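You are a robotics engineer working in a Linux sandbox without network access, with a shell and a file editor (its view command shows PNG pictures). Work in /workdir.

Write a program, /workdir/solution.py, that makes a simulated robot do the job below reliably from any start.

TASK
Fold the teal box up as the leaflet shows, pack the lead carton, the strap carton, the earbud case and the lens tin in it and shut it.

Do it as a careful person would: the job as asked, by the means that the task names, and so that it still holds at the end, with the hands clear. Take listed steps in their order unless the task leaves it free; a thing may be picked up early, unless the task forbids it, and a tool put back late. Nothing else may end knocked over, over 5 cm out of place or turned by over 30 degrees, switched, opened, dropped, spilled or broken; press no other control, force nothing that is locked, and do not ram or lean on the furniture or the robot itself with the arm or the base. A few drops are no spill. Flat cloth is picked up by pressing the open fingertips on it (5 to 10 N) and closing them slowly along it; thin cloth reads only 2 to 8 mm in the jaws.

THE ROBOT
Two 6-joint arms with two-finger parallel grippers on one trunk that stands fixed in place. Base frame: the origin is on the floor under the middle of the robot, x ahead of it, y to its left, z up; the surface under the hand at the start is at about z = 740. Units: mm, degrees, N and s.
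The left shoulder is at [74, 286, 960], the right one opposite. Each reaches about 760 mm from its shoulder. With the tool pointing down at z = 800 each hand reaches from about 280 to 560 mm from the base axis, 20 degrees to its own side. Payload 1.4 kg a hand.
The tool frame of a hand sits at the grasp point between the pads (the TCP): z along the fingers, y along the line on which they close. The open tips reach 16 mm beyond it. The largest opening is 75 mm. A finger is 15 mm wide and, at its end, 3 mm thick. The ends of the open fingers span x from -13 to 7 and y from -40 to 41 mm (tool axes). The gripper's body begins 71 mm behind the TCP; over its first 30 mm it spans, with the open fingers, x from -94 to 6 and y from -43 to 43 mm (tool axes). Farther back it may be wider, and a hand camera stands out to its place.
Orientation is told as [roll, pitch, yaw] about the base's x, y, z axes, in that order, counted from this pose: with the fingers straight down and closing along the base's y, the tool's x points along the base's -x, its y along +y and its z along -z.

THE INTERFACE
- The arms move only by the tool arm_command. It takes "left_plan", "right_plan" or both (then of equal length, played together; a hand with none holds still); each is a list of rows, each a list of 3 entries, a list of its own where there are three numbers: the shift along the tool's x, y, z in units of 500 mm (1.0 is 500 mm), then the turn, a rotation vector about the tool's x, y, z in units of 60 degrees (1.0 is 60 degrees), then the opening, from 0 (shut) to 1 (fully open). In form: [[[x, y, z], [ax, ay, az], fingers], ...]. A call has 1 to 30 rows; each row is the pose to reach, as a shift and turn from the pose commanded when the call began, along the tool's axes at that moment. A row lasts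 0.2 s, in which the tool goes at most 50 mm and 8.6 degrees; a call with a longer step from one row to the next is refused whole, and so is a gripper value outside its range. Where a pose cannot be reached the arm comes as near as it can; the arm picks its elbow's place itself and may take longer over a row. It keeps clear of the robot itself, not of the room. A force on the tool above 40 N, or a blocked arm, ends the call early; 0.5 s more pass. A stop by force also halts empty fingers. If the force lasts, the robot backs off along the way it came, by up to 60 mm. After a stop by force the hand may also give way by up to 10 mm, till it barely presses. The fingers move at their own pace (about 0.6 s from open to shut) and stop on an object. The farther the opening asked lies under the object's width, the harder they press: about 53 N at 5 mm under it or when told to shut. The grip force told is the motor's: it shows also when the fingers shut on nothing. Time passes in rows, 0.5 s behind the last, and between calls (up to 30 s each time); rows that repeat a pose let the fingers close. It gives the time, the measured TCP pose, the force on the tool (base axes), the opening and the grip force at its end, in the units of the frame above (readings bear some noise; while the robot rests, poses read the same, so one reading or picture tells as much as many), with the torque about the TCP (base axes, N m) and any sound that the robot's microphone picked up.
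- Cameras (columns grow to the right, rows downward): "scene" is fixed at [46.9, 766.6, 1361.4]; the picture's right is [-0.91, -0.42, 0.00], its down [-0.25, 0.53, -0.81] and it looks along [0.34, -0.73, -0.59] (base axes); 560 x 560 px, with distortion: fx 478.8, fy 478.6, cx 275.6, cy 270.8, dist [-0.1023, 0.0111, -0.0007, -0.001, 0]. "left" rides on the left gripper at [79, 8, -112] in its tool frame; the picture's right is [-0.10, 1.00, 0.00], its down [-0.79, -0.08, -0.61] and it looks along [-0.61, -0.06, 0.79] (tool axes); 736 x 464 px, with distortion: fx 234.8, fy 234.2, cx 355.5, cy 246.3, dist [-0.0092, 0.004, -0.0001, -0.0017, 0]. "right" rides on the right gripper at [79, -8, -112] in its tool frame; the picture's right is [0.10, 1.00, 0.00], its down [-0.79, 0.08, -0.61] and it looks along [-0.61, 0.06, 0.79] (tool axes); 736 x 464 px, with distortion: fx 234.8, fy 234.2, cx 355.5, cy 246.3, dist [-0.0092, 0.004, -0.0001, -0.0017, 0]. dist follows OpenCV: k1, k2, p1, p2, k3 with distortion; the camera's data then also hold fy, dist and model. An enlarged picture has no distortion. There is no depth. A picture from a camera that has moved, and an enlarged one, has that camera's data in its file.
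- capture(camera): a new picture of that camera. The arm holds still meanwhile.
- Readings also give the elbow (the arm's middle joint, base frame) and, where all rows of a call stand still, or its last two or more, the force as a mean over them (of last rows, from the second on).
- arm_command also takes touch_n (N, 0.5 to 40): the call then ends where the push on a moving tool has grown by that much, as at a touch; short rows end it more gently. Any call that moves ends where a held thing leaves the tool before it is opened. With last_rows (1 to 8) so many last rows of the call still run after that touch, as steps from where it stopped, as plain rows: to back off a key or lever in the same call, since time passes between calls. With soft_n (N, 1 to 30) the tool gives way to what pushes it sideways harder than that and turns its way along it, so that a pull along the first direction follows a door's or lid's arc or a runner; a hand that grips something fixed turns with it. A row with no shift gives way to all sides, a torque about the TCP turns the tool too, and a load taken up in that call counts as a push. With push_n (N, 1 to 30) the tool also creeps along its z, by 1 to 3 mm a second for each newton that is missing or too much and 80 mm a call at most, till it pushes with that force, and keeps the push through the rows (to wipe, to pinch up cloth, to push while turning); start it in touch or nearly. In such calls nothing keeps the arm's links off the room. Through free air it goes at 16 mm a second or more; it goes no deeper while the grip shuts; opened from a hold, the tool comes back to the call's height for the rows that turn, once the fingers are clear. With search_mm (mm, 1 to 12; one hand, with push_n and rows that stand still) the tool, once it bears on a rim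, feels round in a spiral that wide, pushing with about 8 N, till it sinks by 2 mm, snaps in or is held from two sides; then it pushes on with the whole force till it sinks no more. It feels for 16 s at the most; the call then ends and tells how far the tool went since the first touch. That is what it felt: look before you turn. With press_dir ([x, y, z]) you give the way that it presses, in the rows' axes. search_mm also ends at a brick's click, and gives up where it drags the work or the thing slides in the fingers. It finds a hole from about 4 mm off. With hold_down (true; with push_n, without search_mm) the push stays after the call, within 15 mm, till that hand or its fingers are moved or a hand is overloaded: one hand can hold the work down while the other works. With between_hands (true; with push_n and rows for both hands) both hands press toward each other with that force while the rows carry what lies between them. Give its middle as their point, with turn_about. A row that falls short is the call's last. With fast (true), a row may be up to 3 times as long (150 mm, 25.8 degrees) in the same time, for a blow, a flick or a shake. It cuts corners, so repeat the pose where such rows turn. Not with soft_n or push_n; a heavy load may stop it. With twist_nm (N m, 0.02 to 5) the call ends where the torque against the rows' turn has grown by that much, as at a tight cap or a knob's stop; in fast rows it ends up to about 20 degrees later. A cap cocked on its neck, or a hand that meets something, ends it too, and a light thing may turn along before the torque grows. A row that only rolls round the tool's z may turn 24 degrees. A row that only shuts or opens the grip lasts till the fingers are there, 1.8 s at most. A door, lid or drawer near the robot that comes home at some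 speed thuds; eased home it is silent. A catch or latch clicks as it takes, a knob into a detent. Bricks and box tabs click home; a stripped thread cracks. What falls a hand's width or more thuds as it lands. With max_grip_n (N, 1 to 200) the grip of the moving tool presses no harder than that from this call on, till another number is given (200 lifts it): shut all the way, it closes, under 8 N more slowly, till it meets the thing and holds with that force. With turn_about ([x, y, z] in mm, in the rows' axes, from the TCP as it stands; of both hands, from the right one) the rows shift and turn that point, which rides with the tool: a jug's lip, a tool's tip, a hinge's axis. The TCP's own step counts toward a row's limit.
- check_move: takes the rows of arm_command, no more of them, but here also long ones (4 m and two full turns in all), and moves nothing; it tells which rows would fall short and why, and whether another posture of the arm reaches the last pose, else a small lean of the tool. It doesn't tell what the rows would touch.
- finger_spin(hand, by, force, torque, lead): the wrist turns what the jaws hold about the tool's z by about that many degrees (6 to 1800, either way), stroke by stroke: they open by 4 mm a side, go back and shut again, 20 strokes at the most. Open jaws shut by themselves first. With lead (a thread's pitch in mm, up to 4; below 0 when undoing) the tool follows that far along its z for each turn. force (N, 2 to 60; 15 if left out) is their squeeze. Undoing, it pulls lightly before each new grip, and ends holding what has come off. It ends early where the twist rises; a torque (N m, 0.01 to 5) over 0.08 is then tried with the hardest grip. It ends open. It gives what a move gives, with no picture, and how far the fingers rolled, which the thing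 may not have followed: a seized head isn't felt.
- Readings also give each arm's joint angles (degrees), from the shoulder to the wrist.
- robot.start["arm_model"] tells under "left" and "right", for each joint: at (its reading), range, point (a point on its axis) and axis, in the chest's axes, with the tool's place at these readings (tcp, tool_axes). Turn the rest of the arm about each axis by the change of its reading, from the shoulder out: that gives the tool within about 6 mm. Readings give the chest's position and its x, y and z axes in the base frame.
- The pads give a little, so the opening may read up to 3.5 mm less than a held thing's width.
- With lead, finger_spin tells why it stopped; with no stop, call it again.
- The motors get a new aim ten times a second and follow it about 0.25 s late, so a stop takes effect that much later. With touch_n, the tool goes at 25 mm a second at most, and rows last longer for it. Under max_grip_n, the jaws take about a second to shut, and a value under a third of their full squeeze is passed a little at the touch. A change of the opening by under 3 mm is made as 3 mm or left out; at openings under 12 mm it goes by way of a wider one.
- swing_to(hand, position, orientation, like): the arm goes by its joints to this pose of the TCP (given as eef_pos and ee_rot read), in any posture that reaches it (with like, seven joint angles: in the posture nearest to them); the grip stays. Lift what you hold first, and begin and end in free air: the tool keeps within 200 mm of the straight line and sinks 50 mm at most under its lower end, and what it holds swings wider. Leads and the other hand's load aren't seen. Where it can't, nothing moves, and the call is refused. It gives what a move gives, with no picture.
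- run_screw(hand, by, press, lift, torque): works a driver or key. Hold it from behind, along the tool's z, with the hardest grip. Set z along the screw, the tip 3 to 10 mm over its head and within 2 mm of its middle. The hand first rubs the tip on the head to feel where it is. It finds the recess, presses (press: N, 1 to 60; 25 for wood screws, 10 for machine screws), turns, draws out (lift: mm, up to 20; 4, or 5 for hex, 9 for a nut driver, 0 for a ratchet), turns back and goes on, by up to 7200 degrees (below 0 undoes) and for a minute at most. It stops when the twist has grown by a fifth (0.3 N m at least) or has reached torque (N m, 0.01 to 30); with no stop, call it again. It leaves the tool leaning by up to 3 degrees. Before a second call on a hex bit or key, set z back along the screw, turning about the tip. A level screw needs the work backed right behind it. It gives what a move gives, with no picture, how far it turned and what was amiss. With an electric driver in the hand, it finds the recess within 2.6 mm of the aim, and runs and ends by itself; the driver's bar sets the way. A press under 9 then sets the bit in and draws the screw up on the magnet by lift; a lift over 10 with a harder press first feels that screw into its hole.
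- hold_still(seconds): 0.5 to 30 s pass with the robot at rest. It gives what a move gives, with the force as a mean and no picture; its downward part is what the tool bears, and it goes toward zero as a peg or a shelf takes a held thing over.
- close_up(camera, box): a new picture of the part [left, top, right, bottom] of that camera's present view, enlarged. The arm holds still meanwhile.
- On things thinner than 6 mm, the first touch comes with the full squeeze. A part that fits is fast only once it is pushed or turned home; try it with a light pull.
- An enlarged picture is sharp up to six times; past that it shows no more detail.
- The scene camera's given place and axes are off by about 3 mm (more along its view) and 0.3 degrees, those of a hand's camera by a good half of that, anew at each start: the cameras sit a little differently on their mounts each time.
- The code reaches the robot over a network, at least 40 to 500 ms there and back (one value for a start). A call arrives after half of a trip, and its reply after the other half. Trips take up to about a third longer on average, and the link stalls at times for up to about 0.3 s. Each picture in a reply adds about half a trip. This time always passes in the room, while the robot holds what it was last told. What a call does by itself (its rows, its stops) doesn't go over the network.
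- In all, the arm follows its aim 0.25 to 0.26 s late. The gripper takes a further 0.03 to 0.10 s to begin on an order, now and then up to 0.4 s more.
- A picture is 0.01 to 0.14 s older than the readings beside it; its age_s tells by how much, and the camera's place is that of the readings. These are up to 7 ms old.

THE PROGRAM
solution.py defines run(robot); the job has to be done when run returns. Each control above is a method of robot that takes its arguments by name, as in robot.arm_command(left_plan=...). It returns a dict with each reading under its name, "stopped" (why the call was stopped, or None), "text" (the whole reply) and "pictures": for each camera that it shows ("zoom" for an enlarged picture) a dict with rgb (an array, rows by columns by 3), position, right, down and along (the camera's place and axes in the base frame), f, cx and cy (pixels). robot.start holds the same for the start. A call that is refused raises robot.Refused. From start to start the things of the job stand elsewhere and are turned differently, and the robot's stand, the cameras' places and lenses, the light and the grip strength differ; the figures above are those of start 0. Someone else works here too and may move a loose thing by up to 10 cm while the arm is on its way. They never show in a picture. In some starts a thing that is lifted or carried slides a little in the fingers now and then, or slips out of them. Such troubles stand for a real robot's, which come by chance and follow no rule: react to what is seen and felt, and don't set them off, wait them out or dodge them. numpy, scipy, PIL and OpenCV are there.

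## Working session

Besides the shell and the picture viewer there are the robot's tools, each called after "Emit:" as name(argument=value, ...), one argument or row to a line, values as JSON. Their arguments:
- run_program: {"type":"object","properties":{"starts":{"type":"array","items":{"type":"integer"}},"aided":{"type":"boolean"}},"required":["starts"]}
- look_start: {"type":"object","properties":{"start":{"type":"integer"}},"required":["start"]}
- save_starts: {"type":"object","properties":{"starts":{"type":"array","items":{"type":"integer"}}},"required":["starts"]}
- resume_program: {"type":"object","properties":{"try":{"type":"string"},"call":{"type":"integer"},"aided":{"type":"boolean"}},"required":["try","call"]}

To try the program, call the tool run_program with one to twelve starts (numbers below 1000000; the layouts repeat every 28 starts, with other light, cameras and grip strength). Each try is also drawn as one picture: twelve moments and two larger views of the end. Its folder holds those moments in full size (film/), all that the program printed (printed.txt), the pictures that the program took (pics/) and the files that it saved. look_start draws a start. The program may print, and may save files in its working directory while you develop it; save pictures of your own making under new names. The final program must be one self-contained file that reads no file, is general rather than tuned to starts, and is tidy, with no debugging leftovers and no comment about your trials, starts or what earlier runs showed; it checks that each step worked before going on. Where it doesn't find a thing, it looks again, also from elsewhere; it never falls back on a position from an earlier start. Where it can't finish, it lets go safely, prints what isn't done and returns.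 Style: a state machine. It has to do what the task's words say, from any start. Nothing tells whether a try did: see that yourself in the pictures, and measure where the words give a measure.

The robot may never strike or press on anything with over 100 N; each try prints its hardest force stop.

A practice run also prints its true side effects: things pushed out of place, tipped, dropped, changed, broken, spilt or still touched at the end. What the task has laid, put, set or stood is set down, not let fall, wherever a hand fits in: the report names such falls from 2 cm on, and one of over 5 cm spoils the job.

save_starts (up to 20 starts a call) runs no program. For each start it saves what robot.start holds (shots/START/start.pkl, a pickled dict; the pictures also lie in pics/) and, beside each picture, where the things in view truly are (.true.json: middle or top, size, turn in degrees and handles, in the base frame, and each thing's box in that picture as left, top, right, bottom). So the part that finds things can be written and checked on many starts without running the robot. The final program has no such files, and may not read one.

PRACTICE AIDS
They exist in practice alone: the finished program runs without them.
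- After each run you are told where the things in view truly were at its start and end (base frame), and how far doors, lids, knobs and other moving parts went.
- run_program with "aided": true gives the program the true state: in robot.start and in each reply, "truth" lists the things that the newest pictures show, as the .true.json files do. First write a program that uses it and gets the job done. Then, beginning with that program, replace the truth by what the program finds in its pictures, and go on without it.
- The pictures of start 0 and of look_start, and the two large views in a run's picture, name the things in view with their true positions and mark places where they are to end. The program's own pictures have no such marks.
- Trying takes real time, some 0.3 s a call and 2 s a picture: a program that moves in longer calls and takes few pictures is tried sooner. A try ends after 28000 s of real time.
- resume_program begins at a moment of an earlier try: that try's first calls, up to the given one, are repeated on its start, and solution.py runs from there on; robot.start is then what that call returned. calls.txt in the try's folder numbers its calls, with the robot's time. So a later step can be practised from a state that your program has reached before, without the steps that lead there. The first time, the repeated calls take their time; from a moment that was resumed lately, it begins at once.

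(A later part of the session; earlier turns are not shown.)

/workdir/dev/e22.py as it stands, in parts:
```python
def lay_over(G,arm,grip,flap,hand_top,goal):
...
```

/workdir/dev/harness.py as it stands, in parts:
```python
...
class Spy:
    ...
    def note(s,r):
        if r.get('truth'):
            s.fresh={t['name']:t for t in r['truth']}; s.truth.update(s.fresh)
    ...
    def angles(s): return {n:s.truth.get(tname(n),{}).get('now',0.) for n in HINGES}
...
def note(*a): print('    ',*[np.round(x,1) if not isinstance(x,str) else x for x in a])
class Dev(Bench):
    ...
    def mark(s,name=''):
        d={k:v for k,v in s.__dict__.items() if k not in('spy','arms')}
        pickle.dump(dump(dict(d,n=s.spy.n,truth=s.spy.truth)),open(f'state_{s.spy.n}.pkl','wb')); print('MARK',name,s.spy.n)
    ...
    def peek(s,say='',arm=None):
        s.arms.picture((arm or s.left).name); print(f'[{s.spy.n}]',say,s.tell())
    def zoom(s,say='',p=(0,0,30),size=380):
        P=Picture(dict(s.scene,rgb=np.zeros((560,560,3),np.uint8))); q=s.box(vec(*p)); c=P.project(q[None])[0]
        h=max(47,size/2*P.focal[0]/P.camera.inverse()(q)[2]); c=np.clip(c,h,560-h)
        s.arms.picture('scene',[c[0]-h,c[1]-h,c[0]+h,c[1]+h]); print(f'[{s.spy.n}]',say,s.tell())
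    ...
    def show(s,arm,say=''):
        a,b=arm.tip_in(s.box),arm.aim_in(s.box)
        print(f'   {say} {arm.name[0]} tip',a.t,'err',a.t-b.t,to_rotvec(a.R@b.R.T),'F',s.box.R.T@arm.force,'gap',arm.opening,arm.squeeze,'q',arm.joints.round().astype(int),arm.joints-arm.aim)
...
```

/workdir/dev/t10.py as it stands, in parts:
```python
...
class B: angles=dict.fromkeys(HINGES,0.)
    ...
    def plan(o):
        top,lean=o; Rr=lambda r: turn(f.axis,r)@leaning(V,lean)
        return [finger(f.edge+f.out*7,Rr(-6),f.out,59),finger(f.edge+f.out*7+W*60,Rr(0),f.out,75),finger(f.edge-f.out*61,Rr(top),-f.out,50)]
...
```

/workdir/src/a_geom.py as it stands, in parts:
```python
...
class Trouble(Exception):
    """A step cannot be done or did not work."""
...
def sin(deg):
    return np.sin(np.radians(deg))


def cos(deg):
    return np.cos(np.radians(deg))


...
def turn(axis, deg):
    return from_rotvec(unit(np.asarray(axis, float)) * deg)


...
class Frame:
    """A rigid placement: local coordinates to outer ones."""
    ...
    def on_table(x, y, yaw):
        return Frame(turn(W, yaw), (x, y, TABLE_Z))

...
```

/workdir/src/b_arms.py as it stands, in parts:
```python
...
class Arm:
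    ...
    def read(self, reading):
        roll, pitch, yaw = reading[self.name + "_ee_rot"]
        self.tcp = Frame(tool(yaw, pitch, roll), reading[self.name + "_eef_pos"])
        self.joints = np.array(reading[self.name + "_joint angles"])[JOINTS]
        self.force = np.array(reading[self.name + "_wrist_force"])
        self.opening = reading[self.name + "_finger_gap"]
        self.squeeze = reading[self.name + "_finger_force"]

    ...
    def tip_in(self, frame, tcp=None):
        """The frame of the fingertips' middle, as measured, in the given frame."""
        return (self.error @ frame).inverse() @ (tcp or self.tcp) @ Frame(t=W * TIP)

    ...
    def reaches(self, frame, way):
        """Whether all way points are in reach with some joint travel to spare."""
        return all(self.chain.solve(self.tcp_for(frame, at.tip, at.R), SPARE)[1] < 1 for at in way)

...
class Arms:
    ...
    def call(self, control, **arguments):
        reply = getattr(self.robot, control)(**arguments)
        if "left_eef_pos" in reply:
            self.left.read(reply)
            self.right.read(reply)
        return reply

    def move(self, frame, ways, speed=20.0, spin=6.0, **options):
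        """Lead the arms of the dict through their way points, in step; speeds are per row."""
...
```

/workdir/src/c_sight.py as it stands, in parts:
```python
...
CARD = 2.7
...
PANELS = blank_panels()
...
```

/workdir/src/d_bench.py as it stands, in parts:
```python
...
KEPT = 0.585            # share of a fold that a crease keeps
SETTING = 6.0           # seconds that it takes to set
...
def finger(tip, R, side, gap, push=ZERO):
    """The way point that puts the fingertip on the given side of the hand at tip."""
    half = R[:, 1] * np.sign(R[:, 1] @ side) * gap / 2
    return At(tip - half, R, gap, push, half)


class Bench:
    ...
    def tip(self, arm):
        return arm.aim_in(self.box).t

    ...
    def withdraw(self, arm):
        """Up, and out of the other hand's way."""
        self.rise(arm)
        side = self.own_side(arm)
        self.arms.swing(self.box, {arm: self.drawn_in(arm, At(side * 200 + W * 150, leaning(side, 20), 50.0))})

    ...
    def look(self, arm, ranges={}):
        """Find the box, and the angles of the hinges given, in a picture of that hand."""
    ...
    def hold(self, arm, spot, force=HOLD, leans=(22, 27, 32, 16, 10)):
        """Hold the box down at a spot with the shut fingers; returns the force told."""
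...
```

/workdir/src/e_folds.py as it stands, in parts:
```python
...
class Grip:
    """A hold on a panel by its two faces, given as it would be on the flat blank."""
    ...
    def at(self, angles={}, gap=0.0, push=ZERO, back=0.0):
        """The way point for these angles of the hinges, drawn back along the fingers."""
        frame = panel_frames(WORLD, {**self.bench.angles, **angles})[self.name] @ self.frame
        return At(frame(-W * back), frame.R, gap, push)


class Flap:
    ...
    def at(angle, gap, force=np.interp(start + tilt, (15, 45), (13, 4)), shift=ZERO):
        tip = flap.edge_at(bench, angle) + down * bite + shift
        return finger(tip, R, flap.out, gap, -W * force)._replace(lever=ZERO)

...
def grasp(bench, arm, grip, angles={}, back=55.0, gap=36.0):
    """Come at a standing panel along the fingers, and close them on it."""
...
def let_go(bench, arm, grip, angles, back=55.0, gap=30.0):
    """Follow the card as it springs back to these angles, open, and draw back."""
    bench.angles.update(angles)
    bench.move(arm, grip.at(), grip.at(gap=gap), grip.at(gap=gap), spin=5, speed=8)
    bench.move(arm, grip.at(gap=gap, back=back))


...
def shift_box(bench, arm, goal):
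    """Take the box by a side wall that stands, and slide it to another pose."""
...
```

```bash
cd /workdir; cat src/e_folds.py; cat dev/harness.py; cat dev/e22.py; cat dev/mk.py dev/load.py dev/sheet.py
```

```text
# -------------------------------------------------------------------- folds

SIDES = ("left side", "right side")


class Grip:
    """A hold on a panel by its two faces, given as it would be on the flat blank."""

    def __init__(self, bench, name, spot, come_from, camera_side, lean):
        self.bench, self.name = bench, name
        z = -come_from * cos(lean) - camera_side * sin(lean)
        x = camera_side * cos(lean) - come_from * sin(lean)
        self.frame = Frame(np.array([x, np.cross(z, x), z]).T, vec(*spot[:2], CARD / 2))

    def at(self, angles={}, gap=0.0, push=ZERO, back=0.0):
        """The way point for these angles of the hinges, drawn back along the fingers."""
        frame = panel_frames(WORLD, {**self.bench.angles, **angles})[self.name] @ self.frame
        return At(frame(-W * back), frame.R, gap, push)


class Flap:
    """A panel that lies on the table, with the place on its free edge where a hand takes it."""

    def __init__(self, hinges, edge, camera_side):
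        self.hinges, self.name, self.camera_side = hinges, hinges[-1], camera_side
        root = PANELS[hinges[0]]
        self.edge, self.out, self.axis = vec(*edge[:2], 0), root.outward, root.axis
        self.length = (self.edge - root.hinge) @ self.out

    def bent(self, angle):
        return dict.fromkeys(self.hinges, angle / len(self.hinges))

    def angle(self, bench):
        return sum(bench.angles[name] for name in self.hinges)

    def edge_at(self, bench, angle):
        return panel_frames(WORLD, {**bench.angles, **self.bent(angle)})[self.name](self.edge)

    def measure(self, bench, arm, low, high):
        others = self.angle(bench) - bench.angles[self.name]
        bench.look(arm, {self.name: (low - others, high - others)})
        bench.angles.update(self.bent(self.angle(bench)))
        return self.angle(bench)


def pinch_up(bench, arm, flap):
    """Raise a flap's edge: one fingertip holds the card down, the other takes the edge up."""
    length, out = flap.length, flap.out
    wide = min(OPEN, length + 23)

    def outer(roll, gap, height=0.0, force=0.0, share=1.0):
        at = finger(flap.edge + out * 7 + W * (height + 6 * sin(lean)),
                    turn(flap.axis, roll) @ leaning(flap.camera_side, lean), out, gap, -W * force)
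        return at._replace(lever=at.lever * share)

    def inner(roll, force, gap=length - 8, share=1.0):
        tip = flap.edge - out * (span - 7) + W * (CARD + 6 * sin(lean) + 3 * sin(max(roll, 0)))
        at = finger(tip, turn(flap.axis, roll) @ leaning(flap.camera_side, lean), -out, span, -W * force)
        return at._replace(gap=gap, lever=at.lever * share)

    span = length + 16
    for top, lean in product((36, 32, 28, 24, 20), (0, 6, 12, 18, 24)):
        if arm.reaches(bench.box, [outer(-3, wide, 60), outer(-6, wide), inner(top, 0)]):
            break
    bench.travel(arm, outer(-3, wide, 60))
    bench.look(arm)
    bench.move(arm, outer(-3, wide, 9))
    bench.arms.settle(arm)
    bench.bear_down(arm, outer(-3, wide, share=0), 9)
    bench.move(arm, outer(-3, length + 7, force=9, share=0), outer(-6, length + 7, force=9),
               outer(-6, span, force=9), outer(-2, span, force=9, share=0))
    force = bench.bear_down(arm, inner(-2, 0, span, 0.7), 23)
    bench.move(arm, *[inner(-2, force, share=0.7)] * 4, inner(0, force), inner(5, force), spin=2, max_grip_n=9)
    note("squeeze", top, lean, arm.opening - length, arm.squeeze, arm.force)
    span = arm.opening
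    if span > length - 4:
        bench.move(arm, inner(7, force), inner(top, force), spin=2, max_grip_n=15)
        note("rolled", arm.opening - length, arm.squeeze, arm.force)
        bench.arms.call("hold_still", seconds=SETTING)
        bench.move(arm, inner(top * KEPT, force), spin=4)
    bench.move(arm, At(gap=wide, push=-W * 8), At(push=ZERO), max_grip_n=200)
    bench.move(arm, At(bench.tip(arm) + out * 8 + W * 25), outer(0, wide, 70))
    bench.angles.update(flap.bent(top * KEPT))
    return flap.measure(bench, arm, 0, 50)


def take(bench, arm, flap, tilt, lean):
    """Close the fingers on a raised flap while rising with it, till it lies between the pads."""
    start = flap.angle(bench) - 1
    R = turn(flap.axis, -tilt) @ leaning(flap.camera_side, lean)
    down = turn(flap.axis, -tilt) @ -W
    bite = min((flap.edge_at(bench, start)[2] - 6 * sin(lean) * cos(tilt) - 0.5) / cos(tilt), 26)
    wide = min(OPEN, flap.length * cos(start + tilt) + 16)

    def at(angle, gap, force=np.interp(start + tilt, (15, 45), (13, 4)), shift=ZERO):
        tip = flap.edge_at(bench, angle) + down * bite + shift
        return finger(tip, R, flap.out, gap, -W * force)._replace(lever=ZERO)

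    bench.travel(arm, at(start, wide, 0, flap.out * 6 + W * 60))
    bench.look(arm)
    bench.move(arm, at(start, wide, 0, flap.out * 6 + W * 12))
    bench.arms.settle(arm)
    way, angle = [at(start, wide, 2, flap.out * 6), at(start, wide - 10)], start
    for gap in np.arange(wide - 14, 12, -3.5):
        way.append(at(angle, gap))
        angle = max(start, np.degrees(np.arctan2(bite, gap) + np.arcsin(CARD / np.hypot(bite, gap))) - tilt)
    way += [at(min(angle + 5, 90 - tilt), 0.0)] * 3 + [at(90 - tilt, 0.0, 4)]
    bench.move(arm, *way, speed=4)
    bench.box_touched = True
    note("taken", bite, arm.opening, arm.squeeze, arm.force)
    bench.check_grip(arm)
    bench.angles.update(flap.bent(90 - tilt))
    return Grip(bench, flap.name, flap.edge - flap.out * bite, flap.out, flap.camera_side, lean)


def grasp(bench, arm, grip, angles={}, back=55.0, gap=36.0):
    """Come at a standing panel along the fingers, and close them on it."""
    bench.travel(arm, grip.at(angles, gap, back=back))
    bench.look(arm)
    bench.move(arm, grip.at(angles, gap, back=back - 10), grip.at(angles, gap))
    bench.arms.settle(arm)
    bench.move(arm, *[grip.at(angles)] * 3)
    bench.box_touched = True
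    bench.check_grip(arm)


def let_go(bench, arm, grip, angles, back=55.0, gap=30.0):
    """Follow the card as it springs back to these angles, open, and draw back."""
    bench.angles.update(angles)
    bench.move(arm, grip.at(), grip.at(gap=gap), grip.at(gap=gap), spin=5, speed=8)
    bench.move(arm, grip.at(gap=gap, back=back))


def side_flap(bench, name):
    panel, side = PANELS[name], bench.own_side(bench.left)
    return Flap((name,), panel.hinge + panel.outward * panel.length + side * 25, side)


def ear_grip(bench, arm, name, angle, goal):
    """A grip on an ear from above, and the angle at which the fingers can close on it."""
    ear, side = PANELS[name], PANELS[PANELS[name].parent]

    def way(option):
        ahead, camera_side, lean = option
        grip = Grip(bench, name, side.hinge + side.outward * 28 + ear.outward * 108, side.outward, camera_side, lean)
        first = angle + np.clip(goal - angle, -ahead, ahead)
        return grip, first, [grip.at({name: first}, back=55), grip.at({name: first}), grip.at({name: goal})]

    options = [(ahead, camera_side, lean) for ahead in (0, 20, 35) for lean in (0, 12, 24)
               for camera_side in (ear.outward, -ear.outward)]
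    return way(bench.choose(arm, lambda option: way(option)[2], options))[:2]


def shift_box(bench, arm, goal):
    """Take the box by a side wall that stands, and slide it to another pose."""
    def way(option):
        name, lean = option
        wall, side = PANELS[name], bench.own_side(arm)
        grip = Grip(bench, name, wall.hinge + wall.outward * 28 + side * 20, wall.outward, side, lean)
        end = bench.box.inverse() @ goal @ Frame(grip.at().R, grip.at().tip)
        return grip, [grip.at(back=55), grip.at(), At(end.t, end.R), At(end.t + W * 55, end.R)]

    walls = sorted((name for name in SIDES if bench.angles[name] > 70), key=lambda name: -PANELS[name].outward @ bench.near)
    grip = way(bench.choose(arm, lambda option: way(option)[1], product(walls, (0, 12, 24))))[0]
    grasp(bench, arm, grip)
    bench.carry(arm, grip.at(), goal)
    let_go(bench, arm, grip, {})
    bench.look(arm)
import pickle,io
np.set_printoptions(precision=1,suppress=True,linewidth=160)
TN={'front':'front wall','top':'wall top','inner':'inner wall','back':'back wall','flap':'lid flap','left wing':'left lid wing','right wing':'right lid wing'}
def tname(n): return 'teal box '+TN.get(n,n)
def short(n): return ''.join(w[0] for w in n.split()).upper() if ' ' in n else n
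def fmt(a,lim=1.5): return ' '.join(f'{short(k)}={v:.0f}' for k,v in a.items() if abs(v)>lim)
def jerr(h,r):
    try: a=getattr(DEV,h); q=np.array(r[h+'_joint angles'])[JOINTS]; return f'q={q.round().astype(int)} e={q-a.aim}'
    except NameError: return ''
class Spy:
    """counts calls and keeps the truth"""
    def __init__(s,robot,n=0):
        s.robot=robot; s.start=robot.start; s.Refused=robot.Refused; s.n=n; s.truth={}; s.note(robot.start)
    def note(s,r):
        if r.get('truth'):
            s.fresh={t['name']:t for t in r['truth']}; s.truth.update(s.fresh)
    def __getattr__(s,k):
        def f(**a):
            r=getattr(s.robot,k)(**a); s.n+=1; s.last=r; s.note(r); s.log(k,a,r); return r
        return f
    def log(s,k,a,r):
        if k!='arm_command': return
        with open('log.txt','a') as f:
            for h in HANDS:
                if h+'_plan' in a: f.write(f"{s.n} {h[0]} n={len(a[h+'_plan'])} p={r[h+'_eef_pos']} r={r[h+'_ee_rot']} F={r[h+'_wrist_force']} g={r[h+'_finger_gap']},{r[h+'_finger_force']} {jerr(h,r)} {r['stopped'] or ''} {[l for l in r['text'].splitlines() if 'sound' in l or 'heard' in l] or ''}\n")
    def angles(s): return {n:s.truth.get(tname(n),{}).get('now',0.) for n in HINGES}
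    def seen(s): return {n:s.fresh[tname(n)]['now'] for n in HINGES if tname(n) in s.fresh}
    def pose(s):
        b=s.truth['teal box']; return Frame.on_table(*b['centre'][:2],b['yaw'])
def dump(o):
    if isinstance(o,dict): return {k:dump(v) for k,v in o.items()}
    if type(o).__name__ in('Frame','Arm','Chain'): return ('OBJ',type(o).__name__,dump(o.__dict__))
    return o
def undump(o):
    if isinstance(o,dict): return {k:undump(v) for k,v in o.items()}
    if isinstance(o,tuple) and len(o)==3 and isinstance(o[0],str) and o[0]=='OBJ':
        c=globals()[o[1]]; x=c.__new__(c); x.__dict__.update(undump(o[2])); return x
    return o
def draw(picture,pose,angles,name=None):
    im=cv2.resize(((picture.rgb[...,::-1]/255.)**.8*255).astype(np.uint8),None,fx=2,fy=2,interpolation=cv2.INTER_CUBIC)
    rim=visible_rim(picture,panel_frames(pose,angles)); o=find_edges(picture,rim,2)
    for p,d in zip(rim.pixels,o): cv2.circle(im,tuple(np.round((p*2+.5)*8).astype(int)),12,(0,255,255) if abs(d)<1.2 else (0,0,255),-1,cv2.LINE_AA,3)
    if name: cv2.imwrite(name,im)
    return im
def note(*a): print('    ',*[np.round(x,1) if not isinstance(x,str) else x for x in a])
class Dev(Bench):
    def __init__(s,robot):
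        if STATE:
            d=undump(pickle.loads(STATE)); spy=Spy(robot,d.pop('n')); spy.truth={**d.pop('truth'),**spy.truth}
            s.arms=Arms.__new__(Arms); s.arms.robot=spy; s.__dict__.update(d); s.arms.left,s.arms.right=s.left,s.right; s.left.chain.low[2]=s.right.chain.low[2]=30
        else:
            spy=Spy(robot); Bench.__init__(s,spy); s.box=spy.pose() if spy.truth else None; s.scene={k:v for k,v in robot.start['pictures']['scene'].items() if k!='rgb'}
        s.spy=spy; global DEV; DEV=s
    def mark(s,name=''):
        d={k:v for k,v in s.__dict__.items() if k not in('spy','arms')}
        pickle.dump(dump(dict(d,n=s.spy.n,truth=s.spy.truth)),open(f'state_{s.spy.n}.pkl','wb')); print('MARK',name,s.spy.n)
    def tell(s):
        b=s.spy.truth.get('teal box')
        return f"{fmt(s.spy.seen())} {np.array(b['centre']).astype(int)} {b['yaw']} {b.get('tilt') or ''}" if b else ''
    def look(s,arm,ranges={},**k):
        global measure_box
        real=measure_box; box={}
        def spy(P,*a):
            f=real(P,*a); box['f']=f; draw(P,f.pose,f.angles,f'fit_{s.spy.n:03d}.jpg')
            pickle.dump(dump(dict(data=P.data,pose=a[0],angles=a[1],ranges=a[2],truth=s.spy.angles())),open(f'look_{s.spy.n:03d}.pkl','wb')); return f
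        measure_box=spy
        try: return Bench.look(s,arm,ranges,**k)
        finally:
            measure_box=real; f=box.get('f')
            if f and (ranges or VERBOSE or f.share<.55): print(f'[{s.spy.n}] {arm.name[0]} {f.matched} {f.share:.2f}',fmt({n:f.angles[n] for n in ranges},-1),'| true',s.tell())
    def peek(s,say='',arm=None):
        s.arms.picture((arm or s.left).name); print(f'[{s.spy.n}]',say,s.tell())
    def zoom(s,say='',p=(0,0,30),size=380):
        P=Picture(dict(s.scene,rgb=np.zeros((560,560,3),np.uint8))); q=s.box(vec(*p)); c=P.project(q[None])[0]
        h=max(47,size/2*P.focal[0]/P.camera.inverse()(q)[2]); c=np.clip(c,h,560-h)
        s.arms.picture('scene',[c[0]-h,c[1]-h,c[0]+h,c[1]+h]); print(f'[{s.spy.n}]',say,s.tell())
    def stepwise(s,on=True):
        real=Bench.move
        def move(arm,*way,**o):
            for at in way: real(s,arm,at,**o); s.show(arm)
        s.move=move if on else real.__get__(s)
    def show(s,arm,say=''):
        a,b=arm.tip_in(s.box),arm.aim_in(s.box)
        print(f'   {say} {arm.name[0]} tip',a.t,'err',a.t-b.t,to_rotvec(a.R@b.R.T),'F',s.box.R.T@arm.force,'gap',arm.opening,arm.squeeze,'q',arm.joints.round().astype(int),arm.joints-arm.aim)
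VERBOSE=False
_init=Picture.__init__
def _keep(s,data): _init(s,data); s.data=data
Picture.__init__=_keep
def lay_over(G,arm,grip,flap,hand_top,goal):
    name=flap.name; hinge=PANELS[name].hinge
    r=(grip.frame.t-hinge)@flap.out
    def force(a):
        down=min(24,6.0*a/(r*(max(-cos(a),0)+0.25*sin(a))))
        return -W*down-flap.out*0.22*down
    def tight(a,s=1): return grip.at({name:a},push=force(a)*s)
    def loose(a):
        at=grip.at({name:a}); n=turn(flap.axis,a)@-W
        return finger(at.tip+n*CARD/2,grip.at({name:hand_top}).R,n,14,force(a))
    a0=G.angles[name]
    G.move(arm,*[tight(a,np.interp(a,(a0,110),(.3,1))) for a in np.linspace(a0,hand_top,6)[1:]],spin=4); 
    G.move(arm,*[loose(a) for a in np.linspace(hand_top+4,goal,5)],loose(goal),speed=3); 
    miss=(arm.tip_in(G.box).t-G.tip(arm))[2]
    G.move(arm,loose(goal)._replace(push=force(goal)-W*miss),speed=3); 
    G.arms.call('hold_still',seconds=6); G.peek('held'); G.show(arm)
    G.move(arm,*[loose(a) for a in np.linspace(goal,hand_top,4)[1:]],*[tight(hand_top,.7)]*2,speed=4); 
    G.move(arm,*[tight(a,np.interp(a,(90,hand_top),(.1,.7))) for a in np.linspace(hand_top,90,4)[1:]],spin=5); 
def side(G,name,after=None):
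    L=G.left; flap=side_flap(G,name)
    for _ in range(3):
        if flap.angle(G)>=11 or pinch_up(G,L,flap)>=11: break
    G.mark()
    def way(o):
        top,tilt,lean=o
        g=Grip(G,name,flap.edge-flap.out*10,flap.out,flap.camera_side,lean)
        return [At(flap.edge-flap.out*25+W*h,turn(flap.axis,-tilt)@leaning(flap.camera_side,lean)) for h in (0,70)]+[g.at({name:top})]
    o=G.choose(L,way,product((135,130,125,120),(15,0),(0,8,16,24))); print(o)
    grip=take(G,L,flap,*o[1:]); G.mark('taken')
    lay_over(G,L,grip,flap,o[0],155)
    if after: G.carry(L,grip.at({name:90}),after); G.peek('carried')
    let_go(G,L,grip,{name:90}); G.angles.update({name[:-4]+e+'ear':-20 for e in ('front ','back ')}); G.look(L,{name:(60,110),**{name[:-4]+e+'ear':(-40,10) for e in ('front ','back ')}}); G.mark()

def ear(G,arm,name):
    for _ in range(3):
        a=G.angles[name]
        if abs(a-88)<6: break
        goal=150
        grip,first=ear_grip(G,arm,name,a,goal); print(first,grip.frame.R)
        grasp(G,arm,grip,{name:first})
        G.move(arm,*[grip.at({name:x}) for x in np.linspace(first,goal,12)],grip.at({name:goal})); G.arms.call('hold_still',seconds=6); G.peek(f'twisted {first} {goal}',arm); G.show(arm); G.zoom()
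        G.move(arm,*[grip.at({name:x}) for x in np.linspace(goal,88,6)])
        let_go(G,arm,grip,{name:88}); G.look(arm,{name:(40,120)})
def run(robot):
    G=Dev(robot)
    G.hold(G.left,V*105); G.mark(); ear(G,G.right,'left front ear'); G.mark(); ear(G,G.right,'right front ear'); G.rise(G.left); G.mark()
import sys,glob
st=None
if len(sys.argv)>2:
    st=open(glob.glob(f'runs/{int(sys.argv[2]):03d}_*/state_{sys.argv[3]}.pkl')[0],'rb').read()
src=''.join(open(f).read() for f in sorted(glob.glob('src/[a-y]_*.py')))+f'STATE={st!r}\n'+open('dev/harness.py').read()+open(f'dev/{sys.argv[1]}.py').read()
open('solution.py','w').write(src)
import glob,pickle,json,sys
for f in sorted(glob.glob('/workdir/src/[a-y]_*.py')): exec(compile(open(f).read(),f,'exec'))
STATE=None
exec(compile(open('/workdir/dev/harness.py').read(),'harness','exec'))
def state(tr,n):
    d=undump(pickle.load(open(glob.glob(f'/workdir/runs/{tr:03d}_*/state_{n}.pkl')[0],'rb')))
    G=Bench.__new__(Bench); G.__dict__.update(d); return G
import sys,glob,cv2,numpy as np
d=glob.glob(f'runs/{int(sys.argv[1]):03d}_*')[0]
kind=sys.argv[2] if len(sys.argv)>2 else 'zoom'
fs=sorted(f for f in glob.glob(d+'/pics/*.png') if any(k in f.split('/')[-1] for k in kind.split(',')) and not f.split('/')[-1].startswith('000'))
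if len(sys.argv)>3: fs=eval('fs['+sys.argv[3]+']') if ':' in sys.argv[3] else [fs[int(i)] for i in sys.argv[3].split(',')]
H=int(sys.argv[4]) if len(sys.argv)>4 else 380
ims=[]
for f in fs:
    im=cv2.imread(f); im=cv2.resize(im,(int(im.shape[1]*H/im.shape[0]),H),interpolation=cv2.INTER_AREA); im=((im/255.)**.8*255).astype(np.uint8)
    cv2.putText(im,f.split('/')[-1][:-4],(4,16),0,.55,(0,255,255),2); ims.append(im)
rows=[[]]
for im in ims:
    if sum(i.shape[1] for i in rows[-1])+im.shape[1]>1560: rows.append([])
    rows[-1].append(im)
rows=[np.hstack(r) for r in rows]; W=max(r.shape[1] for r in rows)
cv2.imwrite('tmp/a.png',np.vstack([np.pad(r,((0,0),(0,W-r.shape[1]),(0,0))) for r in rows]))
```

```bash
cd /workdir; ls tmp | head -50; ls runs | tail -8; ls runs/057_start26 runs/057_start26/pics | head -80; cat shots/26/pics/*scene*.true.json | head -c 3500
```

```text
a.png
b.jpg
blank.png
sc0.png
sc12.png
sc24.png
052_start26
053_start26
054_start26
055_start26
056_start26
057_start26
058_start26
059_start26
runs/057_start26:
calls.txt
film
film.png
fit_088.jpg
fit_105.jpg
log.txt
look_088.pkl
look_105.pkl
pics
printed.txt
solution.py
state_105.pkl
state_84.pkl
state_92.pkl

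runs/057_start26/pics:
109_left.json
109_left.png
114_left.json
114_left.png
125_left.json
125_left.png
131_left.json
131_left.png
135_left.json
135_left.png
136_zoom.json
136_zoom.png
{"time_s": 0.0, "things": [{"name": "teal box", "centre": [451.0, 101.0, 741.0], "size": [193.0, 153.0, 3.0], "yaw": 1.0, "tilt": 0, "foot_top_z": [740.0, 743.0], "box": [200, 280, 295, 335]}, {"name": "lead carton", "centre": [348.0, -240.0, 750.0], "size": [66.0, 46.0, 20.0], "yaw": 31.0, "tilt": 0, "foot_top_z": [740.0, 760.0], "box": [315, 231, 342, 248]}, {"name": "teal box inside", "top": [451.0, 102.0, 743.0], "size": [166.0, 116.0], "yaw": 1.0}, {"name": "strap carton", "centre": [307.0, -84.0, 748.0], "size": [70.0, 36.0, 17.0], "yaw": 18.0, "tilt": 0, "foot_top_z": [740.0, 757.0], "box": [312, 267, 339, 281]}, {"name": "earbud case", "centre": [502.0, -375.0, 750.0], "size": [58.0, 38.0, 21.0], "yaw": 60.0, "tilt": 0, "foot_top_z": [740.0, 761.0], "box": [283, 198, 303, 212]}, {"name": "lens tin", "centre": [497.0, -198.0, 749.0], "size": [46.0, 46.0, 18.0], "yaw": 52.0, "tilt": 0, "foot_top_z": [740.0, 758.0], "box": [265, 229, 282, 244]}, {"name": "teal box left front ear", "centre": [331.0, -5.0, 741.0], "handles": [[342.0, -27.0, 741.0]], "moves": "turns", "axis": [-1.0, -0.02, 0.0], "pivot": [329.0, 24.0, 741.0], "now": -0.0, "shut_open": [90.0, 0.0], "box": [295, 283, 317, 300]}, {"name": "teal box left side", "centre": [328.0, 98.0, 741.0], "moves": "turns", "axis": [-0.02, 1.0, 0.0], "pivot": [355.0, 98.0, 741.0], "now": 0.0, "shut_open": [90.0, 0.0], "box": [274, 297, 314, 339]}, {"name": "teal box front wall", "centre": [454.0, -3.0, 741.0], "moves": "turns", "axis": [-1.0, -0.02, 0.0], "pivot": [453.0, 24.0, 741.0], "now": -0.0, "shut_open": [90.0, 0.0], "box": [224, 268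, 301, 296]}, {"name": "teal box left back ear", "centre": [326.0, 200.0, 741.0], "handles": [[336.0, 223.0, 741.0]], "moves": "turns", "axis": [1.0, 0.02, 0.0], "pivot": [326.0, 171.0, 741.0], "now": 0.0, "shut_open": [90.0, 0.0], "box": [267, 334, 295, 354]}, {"name": "teal box wall top", "centre": [455.0, -32.0, 741.0], "moves": "turns", "axis": [-1.0, -0.02, 0.0], "pivot": [454.0, -29.0, 741.0], "now": -0.0, "shut_open": [90.0, 0.0], "box": [232, 267, 300, 283]}, {"name": "teal box inner wall", "centre": [455.0, -62.0, 741.0], "handles": [[456.0, -80.0, 741.0]], "moves": "turns", "axis": [-1.0, -0.02, 0.0], "pivot": [455.0, -36.0, 741.0], "now": -0.0, "shut_open": [90.0, 0.0], "box": [234, 257, 305, 282]}, {"name": "teal box back wall", "centre": [449.0, 204.0, 741.0], "moves": "turns", "axis": [1.0, 0.02, 0.0], "pivot": [449.0, 177.0, 741.0], "now": -0.0, "shut_open": [90.0, 0.0], "box": [190, 316, 274, 349]}, {"name": "yellow lead", "centre": [337.0, -535.0, 742.0], "corners": [[439.0, -559.0, 744.0], [439.0, -511.0, 744.0], [253.0, -517.0, 742.0], [251.0, -555.0, 742.0]], "top_z": 744.0}, {"name": "small yellow plug", "centre": [457.0, -511.0, 744.0], "size": [13.0, 8.0, 40.0], "yaw": -90.0, "tilt": 90, "foot_top_z": [740.0, 748.0]}, {"name": "teal box left lid wing", "centre": [334.0, 302.0, 741.0], "handles": [[317.0, 315.0, 741.0]], "moves": "turns", "axis": [-0.02, 1.0, 0.0], "pivot": [354.0, 300.0, 741.0], "now": 0.0, "shut_open": [90.0, 0.0], "box": [243, 350, 275, 389]}]}
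```

View /workdir/start0/pics/000_scene.png

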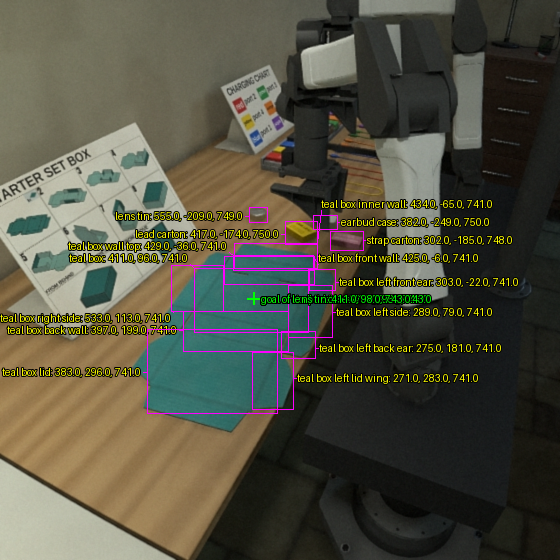

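```bash
cd /workdir; python3 - <<'E'
import re
s=open('src/e_folds.py').read()
i=s.index('def ear_grip'); j=s.index('def shift_box')
new='''def lay_over(bench, arm, grip, flap, hand_top, goal):
    """Fold a gripped wall inwards as far as the hand turns, then on with one finger, and come back."""
    name = flap.name
    radius = (grip.frame.t - PANELS[name].hinge) @ flap.out

    def force(angle):
        down = min(24, 6.0 * angle / (radius * (max(-cos(angle), 0) + 0.25 * sin(angle))))
        return -(W + 0.22 * flap.out) * down

    def tight(angle, share):
        return grip.at({name: angle}, push=force(angle) * share)

    def loose(angle):
        back = turn(flap.axis, angle) @ -W
        return finger(grip.at({name: angle}).tip + back * CARD / 2, grip.at({name: hand_top}).R, back, 14, force(angle))

    first = bench.angles[name]
    bench.move(arm, *[tight(a, np.interp(a, (first, 110), (0.3, 1))) for a in np.linspace(first, hand_top, 6)[1:]], spin=4)
    bench.move(arm, *[loose(a) for a in np.linspace(hand_top + 4, goal, 5)], loose(goal), speed=3)
    miss = (arm.tip_in(bench.box).t - bench.tip(arm))[2]
    bench.move(arm, loose(goal)._replace(push=force(goal) - W * miss))
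    bench.arms.call("hold_still", seconds=SETTING)
    bench.move(arm, *[loose(a) for a in np.linspace(goal, hand_top, 4)[1:]], *[tight(hand_top, 0.7)] * 2, speed=4)
    bench.move(arm, *[tight(a, np.interp(a, (90, hand_top), (0.1, 0.7))) for a in np.linspace(hand_top, 90, 4)[1:]], spin=5)


def twist_plan(bench, arm, name, spot, come_from, goal):
    """The grip with which the hand turns a standing panel farthest towards the goal, and its first and last angle."""
    angle, outward = bench.angles[name], PANELS[name].outward
    plans = []
    for lean, ahead, camera_side in product((0, 10, -10), (0, 15, 30), (outward, -outward)):
        grip = Grip(bench, name, spot, come_from, camera_side, lean)
        first = last = angle + np.clip(goal - angle, -ahead, ahead)
        if arm.reaches(bench.box, [grip.at({name: first}, back=50), grip.at({name: first})]):
            for further in np.linspace(first, goal, int(abs(goal - first) / 8) + 2)[1:]:
                if not arm.reaches(bench.box, [grip.at({name: further})]):
                    break
                last = further
            if last == goal:
                return grip, first, last
            plans.append((grip, first, last))
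    if not plans:
        raise Trouble(f"the {arm.name} hand cannot reach the {name}")
    return min(plans, key=lambda plan: abs(goal - plan[2]))


def twist_ear(bench, arm, name, rest):
    """Turn an ear between the fingers till it will rest at this angle, or as far as the hand goes."""
    ear, side = PANELS[name], PANELS[PANELS[name].parent]
    spot = side.hinge + side.outward * 26 + ear.outward * 110
    grip, first, last = twist_plan(bench, arm, name, spot, side.outward, min(rest / KEPT, 150))
    note(name, first, last, grip.frame.R[:, 0])
    grasp(bench, arm, grip, {name: first}, back=50)
    bench.move(arm, *[grip.at({name: angle}) for angle in np.linspace(first, last, 12)], grip.at({name: last}))
    bench.arms.call("hold_still", seconds=SETTING)
    DEV.peek('twisted', arm); DEV.show(arm); DEV.zoom()
    rest = max(last * KEPT, first)
    bench.move(arm, *[grip.at({name: angle}) for angle in np.linspace(last, rest, 6)])
    let_go(bench, arm, grip, {name: rest}, back=50)
    bench.look(arm, {name: (-30, 120)})


'''
open('src/e_folds.py','w').write(s[:i]+new+s[j:])
E
cat > dev/e24.py <<'E'
def ear(G,arm,name,rest=88):
    for _ in range(3):
        if G.angles[name]>rest-12: break
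        twist_ear(G,arm,name,rest)
def run(robot):
    G=Dev(robot)
    shift_box(G,G.left,Frame.on_table(370,60,-15)); G.peek('shifted'); G.mark()
    G.hold(G.left,V*200,12); G.mark(); ear(G,G.right,'left front ear'); G.mark(); ear(G,G.right,'right front ear'); G.withdraw(G.right); G.withdraw(G.left); G.mark()
E
python3 dev/mk.py e24 57 105
```

```text
(no output)
```

Emit:
resume_program(
  try="057_start26",
  call=105,
  aided=true,
)

```text
start 26: the program ran to its end; ended at 330 s after 70 calls; force stops 0; side effects: none; picture: runs/060_start26/film.png
truly, at the start (base frame, mm): teal box middle [451.0, 101.0, 741.0], turned 1.0 degrees; lead carton middle [348.0, -240.0, 750.0], turned 31.0 degrees; teal box inside top [451.0, 102.0, 743.0], turned 1.0 degrees; strap carton middle [307.0, -84.0, 748.0], turned 18.0 degrees; earbud case middle [502.0, -375.0, 750.0], turned 60.0 degrees; lens tin middle [497.0, -198.0, 749.0], turned 52.0 degrees; teal box left front ear middle [331.0, -5.0, 741.0], turned to -0.0 degrees (shut 90.0, open 0.0); teal box left side middle [328.0, 98.0, 741.0], turned to 0.0 degrees (shut 90.0, open 0.0); teal box front wall middle [454.0, -3.0, 741.0], turned to -0.0 degrees (shut 90.0, open 0.0); teal box left back ear middle [326.0, 200.0, 741.0], turned to 0.0 degrees (shut 90.0, open 0.0); teal box wall top middle [455.0, -32.0, 741.0], turned to -0.0 degrees (shut 90.0, open 0.0); teal box inner wall middle [455.0, -62.0, 741.0], turned to -0.0 degrees (shut 90.0, open 0.0); teal box back wall middle [449.0, 204.0, 741.0], turned to -0.0 degrees (shut 90.0, open 0.0); yellow lead middle [337.0, -535.0, 742.0]; small yellow plug middle [457.0, -511.0, 744.0], turned -90.0 degrees; teal box left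 lid wing middle [334.0, 302.0, 741.0], turned to 0.0 degrees (shut 90.0, open 0.0)
truly, at the end (base frame, mm): teal box middle [372.0, 51.0, 742.0], turned -16.0 degrees; lead carton middle [348.0, -240.0, 750.0], turned 31.0 degrees; teal box inside top [372.0, 53.0, 743.0], turned -16.0 degrees; strap carton middle [234.0, -148.0, 748.0], turned 37.0 degrees; earbud case middle [502.0, -375.0, 750.0], turned 60.0 degrees; lens tin middle [497.0, -198.0, 749.0], turned 52.0 degrees; teal box lid middle [426.0, 245.0, 741.0], turned to 0.0 degrees (shut 90.0, open 0.0); teal box inner wall middle [327.0, -105.0, 742.0], turned to -0.0 degrees (shut 90.0, open 0.0); teal box wall top middle [335.0, -77.0, 742.0], turned to -0.0 degrees (shut 90.0, open 0.0); teal box lid flap middle [451.0, 335.0, 742.0], turned to 0.1 degrees (shut 90.0, open 0.0); teal box back wall middle [400.0, 151.0, 742.0], turned to -0.1 degrees (shut 90.0, open 0.0); teal box front wall middle [344.0, -48.0, 742.0], turned to 0.2 degrees (shut 90.0, open 0.0); teal box right lid wing middle [535.0, 218.0, 742.0], turned to 0.2 degrees (shut 90.0, open 0.0); teal box right back ear middle [500.0, 121.0, 768.0], turned to -13.8 degrees (shut 90.0, open 0.0); teal box right front ear middle [417.0, -41.0, 770.0], turned to 82.3 degrees (shut 90.0, open 0.0); teal box left front ear middle [286.0, -2.0, 769.0], turned to 88.1 degrees (shut 90.0, open 0.0)
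truly, parts that move: teal box left front ear turns from 90 (shut) to 0 (open) degrees: -0 at the start, -22.8 to 149.4 on the way, 88.1 at the end; teal box left side turns from 90 (shut) to 0 (open) degrees: 0 at the start, 0 to 88.9 on the way, 88.9 at the end; teal box front wall turns from 90 (shut) to 0 (open) degrees: -0 at the start, -0 to 0.4 on the way, 0.2 at the end; teal box left back ear turns from 90 (shut) to 0 (open) degrees: 0 at the start, -22.7 to 0 on the way, -22.6 at the end; teal box wall top turns from 90 (shut) to 0 (open) degrees: -0 at the start, -0 to -0 on the way, -0 at the end; teal box inner wall turns from 90 (shut) to 0 (open) degrees: -0 at the start, -0 to -0 on the way, -0 at the end; teal box back wall turns from 90 (shut) to 0 (open) degrees: -0 at the start, -0.3 to 1.2 on the way, -0.1 at the end; teal box left lid wing turns from 90 (shut) to 0 (open) degrees: 0 at the start, 0 to 0.2 on the way, 0.2 at the end
[118] shifted LS=88 LFE=-23 LBE=-23 RS=88 [374  50 741] -15.0 
MARK  118
MARK  126
     left front ear -23 95.0 [ 0. -1.  0.]
[135] twisted LS=88 LFE=95 [374  50 742] -15.0 
    r tip [-60.2 -69.5  29.4] err [0.8 0.7 0.8] [ 0.3 -0.4 -0.1] F [-0.7  2.3 -0.2] gap 2.0 57.4 q [  59   32  110   36   91 -110] [ 0.  -0.3  0.2 -0.4  0.3  0.2]
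[136]  LS=88 LFE=95 [374  50 742] -15.0 
[140] r 206 0.90 LFE=56 | true LS=88 LFE=55 RBE=-14 [374  50 742] -15.0 
     left front ear 56.0 150.0 [0. 1. 0.]
[150] twisted LS=88 LFE=149 RBE=-14 [374  50 745] -15.0 2
    r tip [-79.1 -47.8  29.6] err [ 0.1 -6.4  1.6] [-1.6 -0.1 -0.2] F [-2.4 -4.8  0.6] gap 2.0 57.3 q [56 47 82 51 90 11] [-0.1  0.1 -0.4  1.8  0.5  0. ]
[151]  LS=88 LFE=149 RBE=-14 [374  50 745] -15.0 2
[155] r 240 0.70 LFE=90 | true LS=89 LFE=88 [374  50 742] -15.0 
MARK  155
     right front ear -14.9 150.0 [-0. -1. -0.]
[166] twisted RS=87 RFE=140 [372  51 742] -16.0 
    r tip [ 74.7 -47.8  31.3] err [-4.5 -6.2  3.3] [-0.2  0.1  5.9] F [ 2.  -0.5  1.6] gap 2.5 56.8 q [ 32  53  72  56  88 101] [-0.1 -0.8  0.5  0.5  0.3 -6.1]
[167]  RS=87 RFE=140 [372  51 742] -16.0 
[171] r 173 0.80 RFE=80 | true RS=87 RFE=82 [372  52 742] -16.0 
MARK  175
```

```bash
cd /workdir; python3 dev/sheet.py 60 zoom,right : 330; cat runs/060_start26/log.txt | cut -c1-220 | tail -42
```

```text
116 l n=3 p=[286.0, 92.7, 840.4] r=[1.2, -1.3, -104.6] F=[-0.3, 1.0, -1.7] g=30.0,0.1 q=[ 49  19 116  44  90 -56] e=[-0.2 -0.1 -0.2 -0.8 -0.6  0.2]  
119 l n=2 p=[285.7, 93.4, 857.4] r=[1.1, -1.2, -104.6] F=[1.0, 0.8, -0.9] g=30.0,0.0 q=[ 49  17 114  48  90 -56] e=[-0.1 -0.1 -0.1 -0.7 -0.6  0.2]  
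120 l n=13 p=[432.8, 288.0, 854.0] r=[-1.9, -21.7, -103.0] F=[-4.6, -0.1, 0.9] g=0.0,43.6 q=[  -1   31   93   63   70 -106] e=[-0.1 -0.6  0.5 -0.5  0.3  0.7]  
121 l n=1 p=[431.1, 287.0, 842.4] r=[-2.0, -22.4, -103.8] F=[-0.6, 0.1, 0.3] g=0.0,43.5 q=[  -1   32   94   62   69 -107] e=[-0.2 -0.5  0.4  0.2 -0.2 -0.4]  
123 l n=4 p=[418.8, 250.6, 771.8] r=[-2.4, -23.0, -103.5] F=[0.2, 0.3, 0.9] g=0.0,43.1 q=[   4   38  104   45   68 -101] e=[ 0.  -0.1  0.3  0.7 -0.1 -0.1]  
124 l n=3 p=[423.4, 250.3, 760.5] r=[-1.6, -22.9, -103.5] F=[-0.3, 0.6, 0.9] g=0.0,43.4 q=[   4   39  104   42   68 -101] e=[ 0.   0.1 -0.3  0.3 -0.2  0.2]  
125 l n=2 p=[423.1, 250.5, 758.4] r=[-1.4, -22.7, -103.5] F=[1.4, 0.6, 11.7] g=0.0,43.1 q=[   4   39  104   42   68 -101] e=[ 0.   0.2  0.2 -0.5 -0.1  0.3]  
126 l n=1 p=[422.9, 250.6, 758.3] r=[-1.5, -22.7, -103.4] F=[-1.9, 1.9, 12.9] g=0.0,43.7 q=[   4   39  104   42   68 -101] e=[ 0.   0.2  0.2 -0.5  0.   0.3]  
127 r n=17 p=[227.8, -10.6, 877.0] r=[-1.7, -1.3, 52.6] F=[-1.5, -3.0, -0.7] g=36.0,0.0 q=[60 26 97 57 92  7] e=[ 0.4 -0.5  0.4 -0.4 -0.   0.3]  
128 r n=3 p=[226.9, -12.4, 832.8] r=[-2.2, -0.4, 52.5] F=[0.0, 0.1, 2.2] g=36.0,0.1 q=[ 60  30 101  49  92   8] e=[ 0.5  0.  -0.1  0.4  0.3  0.5]  
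130 r n=3 p=[227.9, -21.3, 786.1] r=[0.2, -0.9, 52.0] F=[-0.3, 0.0, 0.4] g=36.0,0.0 q=[ 58  33 108  38  90   6] e=[-0.1 -0.2  0.6  0.3 -0.4 -0.2]  
131 r n=2 p=[232.7, -16.7, 786.4] r=[-0.1, -2.2, 52.0] F=[-1.8, -2.9, 0.9] g=36.0,0.1 q=[ 58  33 108  37  90   6] e=[-0.1 -0.1  0.2 -0.5  0.  -0.2]  
132 r n=3 p=[234.0, -16.9, 786.3] r=[-0.5, -2.1, 52.0] F=[-2.7, -3.8, 0.6] g=2.0,56.7 q=[ 58  34 107  37  91   6] e=[-0.1  0.1 -0.1 -0.3  0.4 -0.2]  
133 r n=24 p=[290.8, 4.9, 789.0] r=[-1.7, 1.3, 169.2] F=[1.3, 2.4, 0.3] g=2.0,56.5 q=[  59   32  110   36   91 -110] e=[ 0.  -0.2  0.1 -0.3  0.3  0.6]  
137 r n=11 p=[279.1, -16.0, 788.3] r=[-1.8, 0.0, 131.3] F=[-1.9, -2.5, -0.3] g=2.0,56.8 q=[ 59  33 109  37  91 -72] e=[-0.   0.  -0.2  0.2  0.3 -0.9]  
138 r n=3 p=[278.2, -17.3, 788.4] r=[-1.5, 0.1, 130.3] F=[-2.0, -1.7, 0.3] g=30.0,0.2 q=[ 59  33 109  37  91 -71] e=[-0.   0.  -0.2  0.5  0.3  0.1]  
139 r n=3 p=[278.9, -16.3, 837.2] r=[-2.2, -0.1, 130.3] F=[0.2, -1.0, -1.5] g=30.0,0.1 q=[ 59  27 105  46  91 -71] e=[-0.   0.1 -0.  -0.6  0.3  0. ]  
141 r n=3 p=[282.1, -15.7, 884.1] r=[-3.1, -0.4, 130.3] F=[0.3, 0.7, -1.7] g=30.0,0.0 q=[ 59  22 100  55  91 -71] e=[-0.2 -0.3 -0.3 -0.8  0.3 -0.1]  
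142 r n=25 p=[278.6, -15.2, 880.4] r=[2.3, 1.1, -47.7] F=[1.2, 2.3, -0.8] g=36.0,0.1 q=[ 45  20 105  53  89  93] e=[ 0.2  0.2 -0.1 -0.6 -0.4 -1.2]  
143 r n=3 p=[276.2, -15.3, 838.6] r=[1.4, 1.2, -49.1] F=[0.8, -0.6, 1.6] g=36.0,0.1 q=[ 45  24 110  45  89  94] e=[ 0.1  0.3 -0.2  0.3 -0.5  0.2]  
145 r n=3 p=[275.0, -14.6, 789.3] r=[0.8, 1.1, -49.5] F=[0.1, 0.3, 1.8] g=36.0,0.1 q=[ 45  30 113  36  89  95] e=[-0.2  0.1  0.1  0.5 -0.5 -0.1]  
146 r n=2 p=[278.7, -11.3, 789.8] r=[2.2, 0.4, -49.3] F=[0.7, 0.9, -0.5] g=36.0,0.1 q=[ 46  30 113  35  90  95] e=[ 0.2  0.   0.1 -0.7  0.3  0.1]  
147 r n=3 p=[278.2, -12.4, 789.6] r=[1.9, 0.4, -49.3] F=[2.1, 2.0, 0.6] g=2.0,56.8 q=[ 46  30 113  35  90  95] e=[ 0.1  0.   0.2 -0.4  0.3 -0. ]  
148 r n=24 p=[278.2, 35.0, 793.4] r=[-0.3, -0.3, 44.1] F=[-3.3, -3.7, 0.1] g=2.0,56.4 q=[56 47 82 51 90 12] e=[-0.1  0.  -0.2  1.7  0.5  0.3]  
152 r n=16 p=[288.9, 2.1, 790.3] r=[1.5, -0.2, -16.7] F=[2.4, 2.0, -1.4] g=2.0,56.9 q=[ 47  37 100  41  90  63] e=[-0.1  0.2 -0.1  0.2  0.  -1.1]  
153 r n=3 p=[289.3, 3.9, 790.5] r=[1.9, 0.0, -18.0] F=[2.0, 2.2, -2.0] g=30.0,0.1 q=[ 47  37 100  41  89  65] e=[-0.2  0.1  0.  -0.1 -0.3  0.2]  
154 r n=3 p=[290.3, 3.6, 840.8] r=[2.2, -0.1, -18.1] F=[0.4, -0.3, -0.8] g=30.0,0.0 q=[46 32 96 50 89 64] e=[-0.3  0.1 -0.1 -0.4 -0.4  0.1]  
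156 r n=3 p=[292.2, 4.6, 885.8] r=[3.0, -0.4, -17.5] F=[0.0, 0.5, -1.1] g=30.0,0.1 q=[46 28 91 58 89 64] e=[-0.2 -0.2 -0.2 -0.9 -0.5 -0.2]  
157 r n=18 p=[446.1, -79.3, 879.9] r=[3.5, -3.1, 88.5] F=[-4.0, -1.8, 0.4] g=36.0,0.1 q=[ 33  50  56  76  86 -56] e=[ 0.  -0.4 -0.2  0.2 -0.3  0.7]  
158 r n=3 p=[444.8, -76.3, 835.1] r=[3.7, -3.1, 89.3] F=[-0.2, -0.3, -0.1] g=36.0,0.0 q=[ 33  51  63  67  85 -56] e=[ 0.1 -0.3  0.   0.1 -0.4  0.1]  
160 r n=3 p=[445.8, -78.0, 785.7] r=[2.0, -1.4, 89.9] F=[0.0, -0.3, 0.9] g=36.0,0.0 q=[ 34  55  69  57  88 -56] e=[ 0.  -0.2  0.4  0.2  0.3  0.2]  
161 r n=2 p=[449.8, -75.7, 785.9] r=[1.1, -2.0, 90.0] F=[-3.0, -2.1, 1.0] g=36.0,0.0 q=[ 34  55  69  56  88 -56] e=[ 0.  -0.2  0.3 -0.7  0.4  0.2]  
162 r n=3 p=[448.6, -75.7, 786.9] r=[1.6, -1.7, 90.0] F=[-3.4, -2.5, 0.9] g=2.0,57.1 q=[ 34  55  68  57  88 -56] e=[ 0.1  0.1 -0.4  0.3  0.3  0.2]  
163 r n=30 p=[428.5, -13.0, 791.5] r=[-0.3, 2.4, -53.9] F=[2.3, 0.7, 1.9] g=2.0,57.6 q=[32 54 70 57 88 86] e=[ -0.4   0.3  -1.5   1.1   0.2 -21.3]  
164 r n=5 p=[431.7, -9.4, 791.1] r=[-1.2, 2.2, -67.0] F=[4.2, -0.9, 1.4] g=2.5,56.7 q=[32 53 72 56 88 99] e=[-0.2 -0.7  0.4  0.4  0.3 -8. ]  
168 r n=16 p=[411.0, -31.8, 792.0] r=[1.0, 2.4, -13.2] F=[-3.1, -1.5, 0.9] g=2.0,57.0 q=[32 55 68 58 88 46] e=[ 0.1 -0.3 -0.4  1.2  0.2  0.8]  
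169 r n=3 p=[412.0, -32.1, 792.1] r=[1.2, 2.1, -12.3] F=[-1.6, -2.1, 0.4] g=30.0,0.0 q=[32 55 68 58 88 45] e=[ 0.1 -0.3 -0.5  0.9  0.2 -0.2]  
170 r n=3 p=[417.9, -32.6, 836.5] r=[1.5, 1.7, -12.2] F=[0.1, 0.8, -1.3] g=30.0,0.1 q=[32 52 62 66 88 44] e=[-0.   0.8 -1.3  0.   0.3 -0.4]  
172 r n=3 p=[417.3, -34.3, 881.8] r=[1.8, 1.4, -12.2] F=[0.5, 1.1, 0.0] g=30.0,0.0 q=[32 50 56 74 88 44] e=[-0.1 -0.  -0.1 -0.6  0.3 -0.3]  
173 r n=17 p=[311.2, -143.4, 908.4] r=[1.5, -21.6, 72.5] F=[3.4, 2.1, 0.9] g=50.0,0.0 q=[ 29   1 120  44  74 -42] e=[-0.1  0.1 -0.4  0.4 -0.3  0.9]  
174 l n=7 p=[431.6, 250.5, 876.2] r=[-0.3, -22.8, -103.8] F=[0.8, -0.3, -1.2] g=0.0,43.5 q=[   4   28   93   64   68 -101] e=[-0.   0.  -0.3 -0.9 -0.3  0.3]  
175 l n=2 p=[436.1, 244.1, 904.5] r=[-0.8, -20.8, -106.2] F=[0.4, 0.3, -0.6] g=50.0,0.2 q=[   6   28   86   71   70 -101] e=[-0.1  0.2 -0.2 -0.6 -0.1 -0.2]  
```

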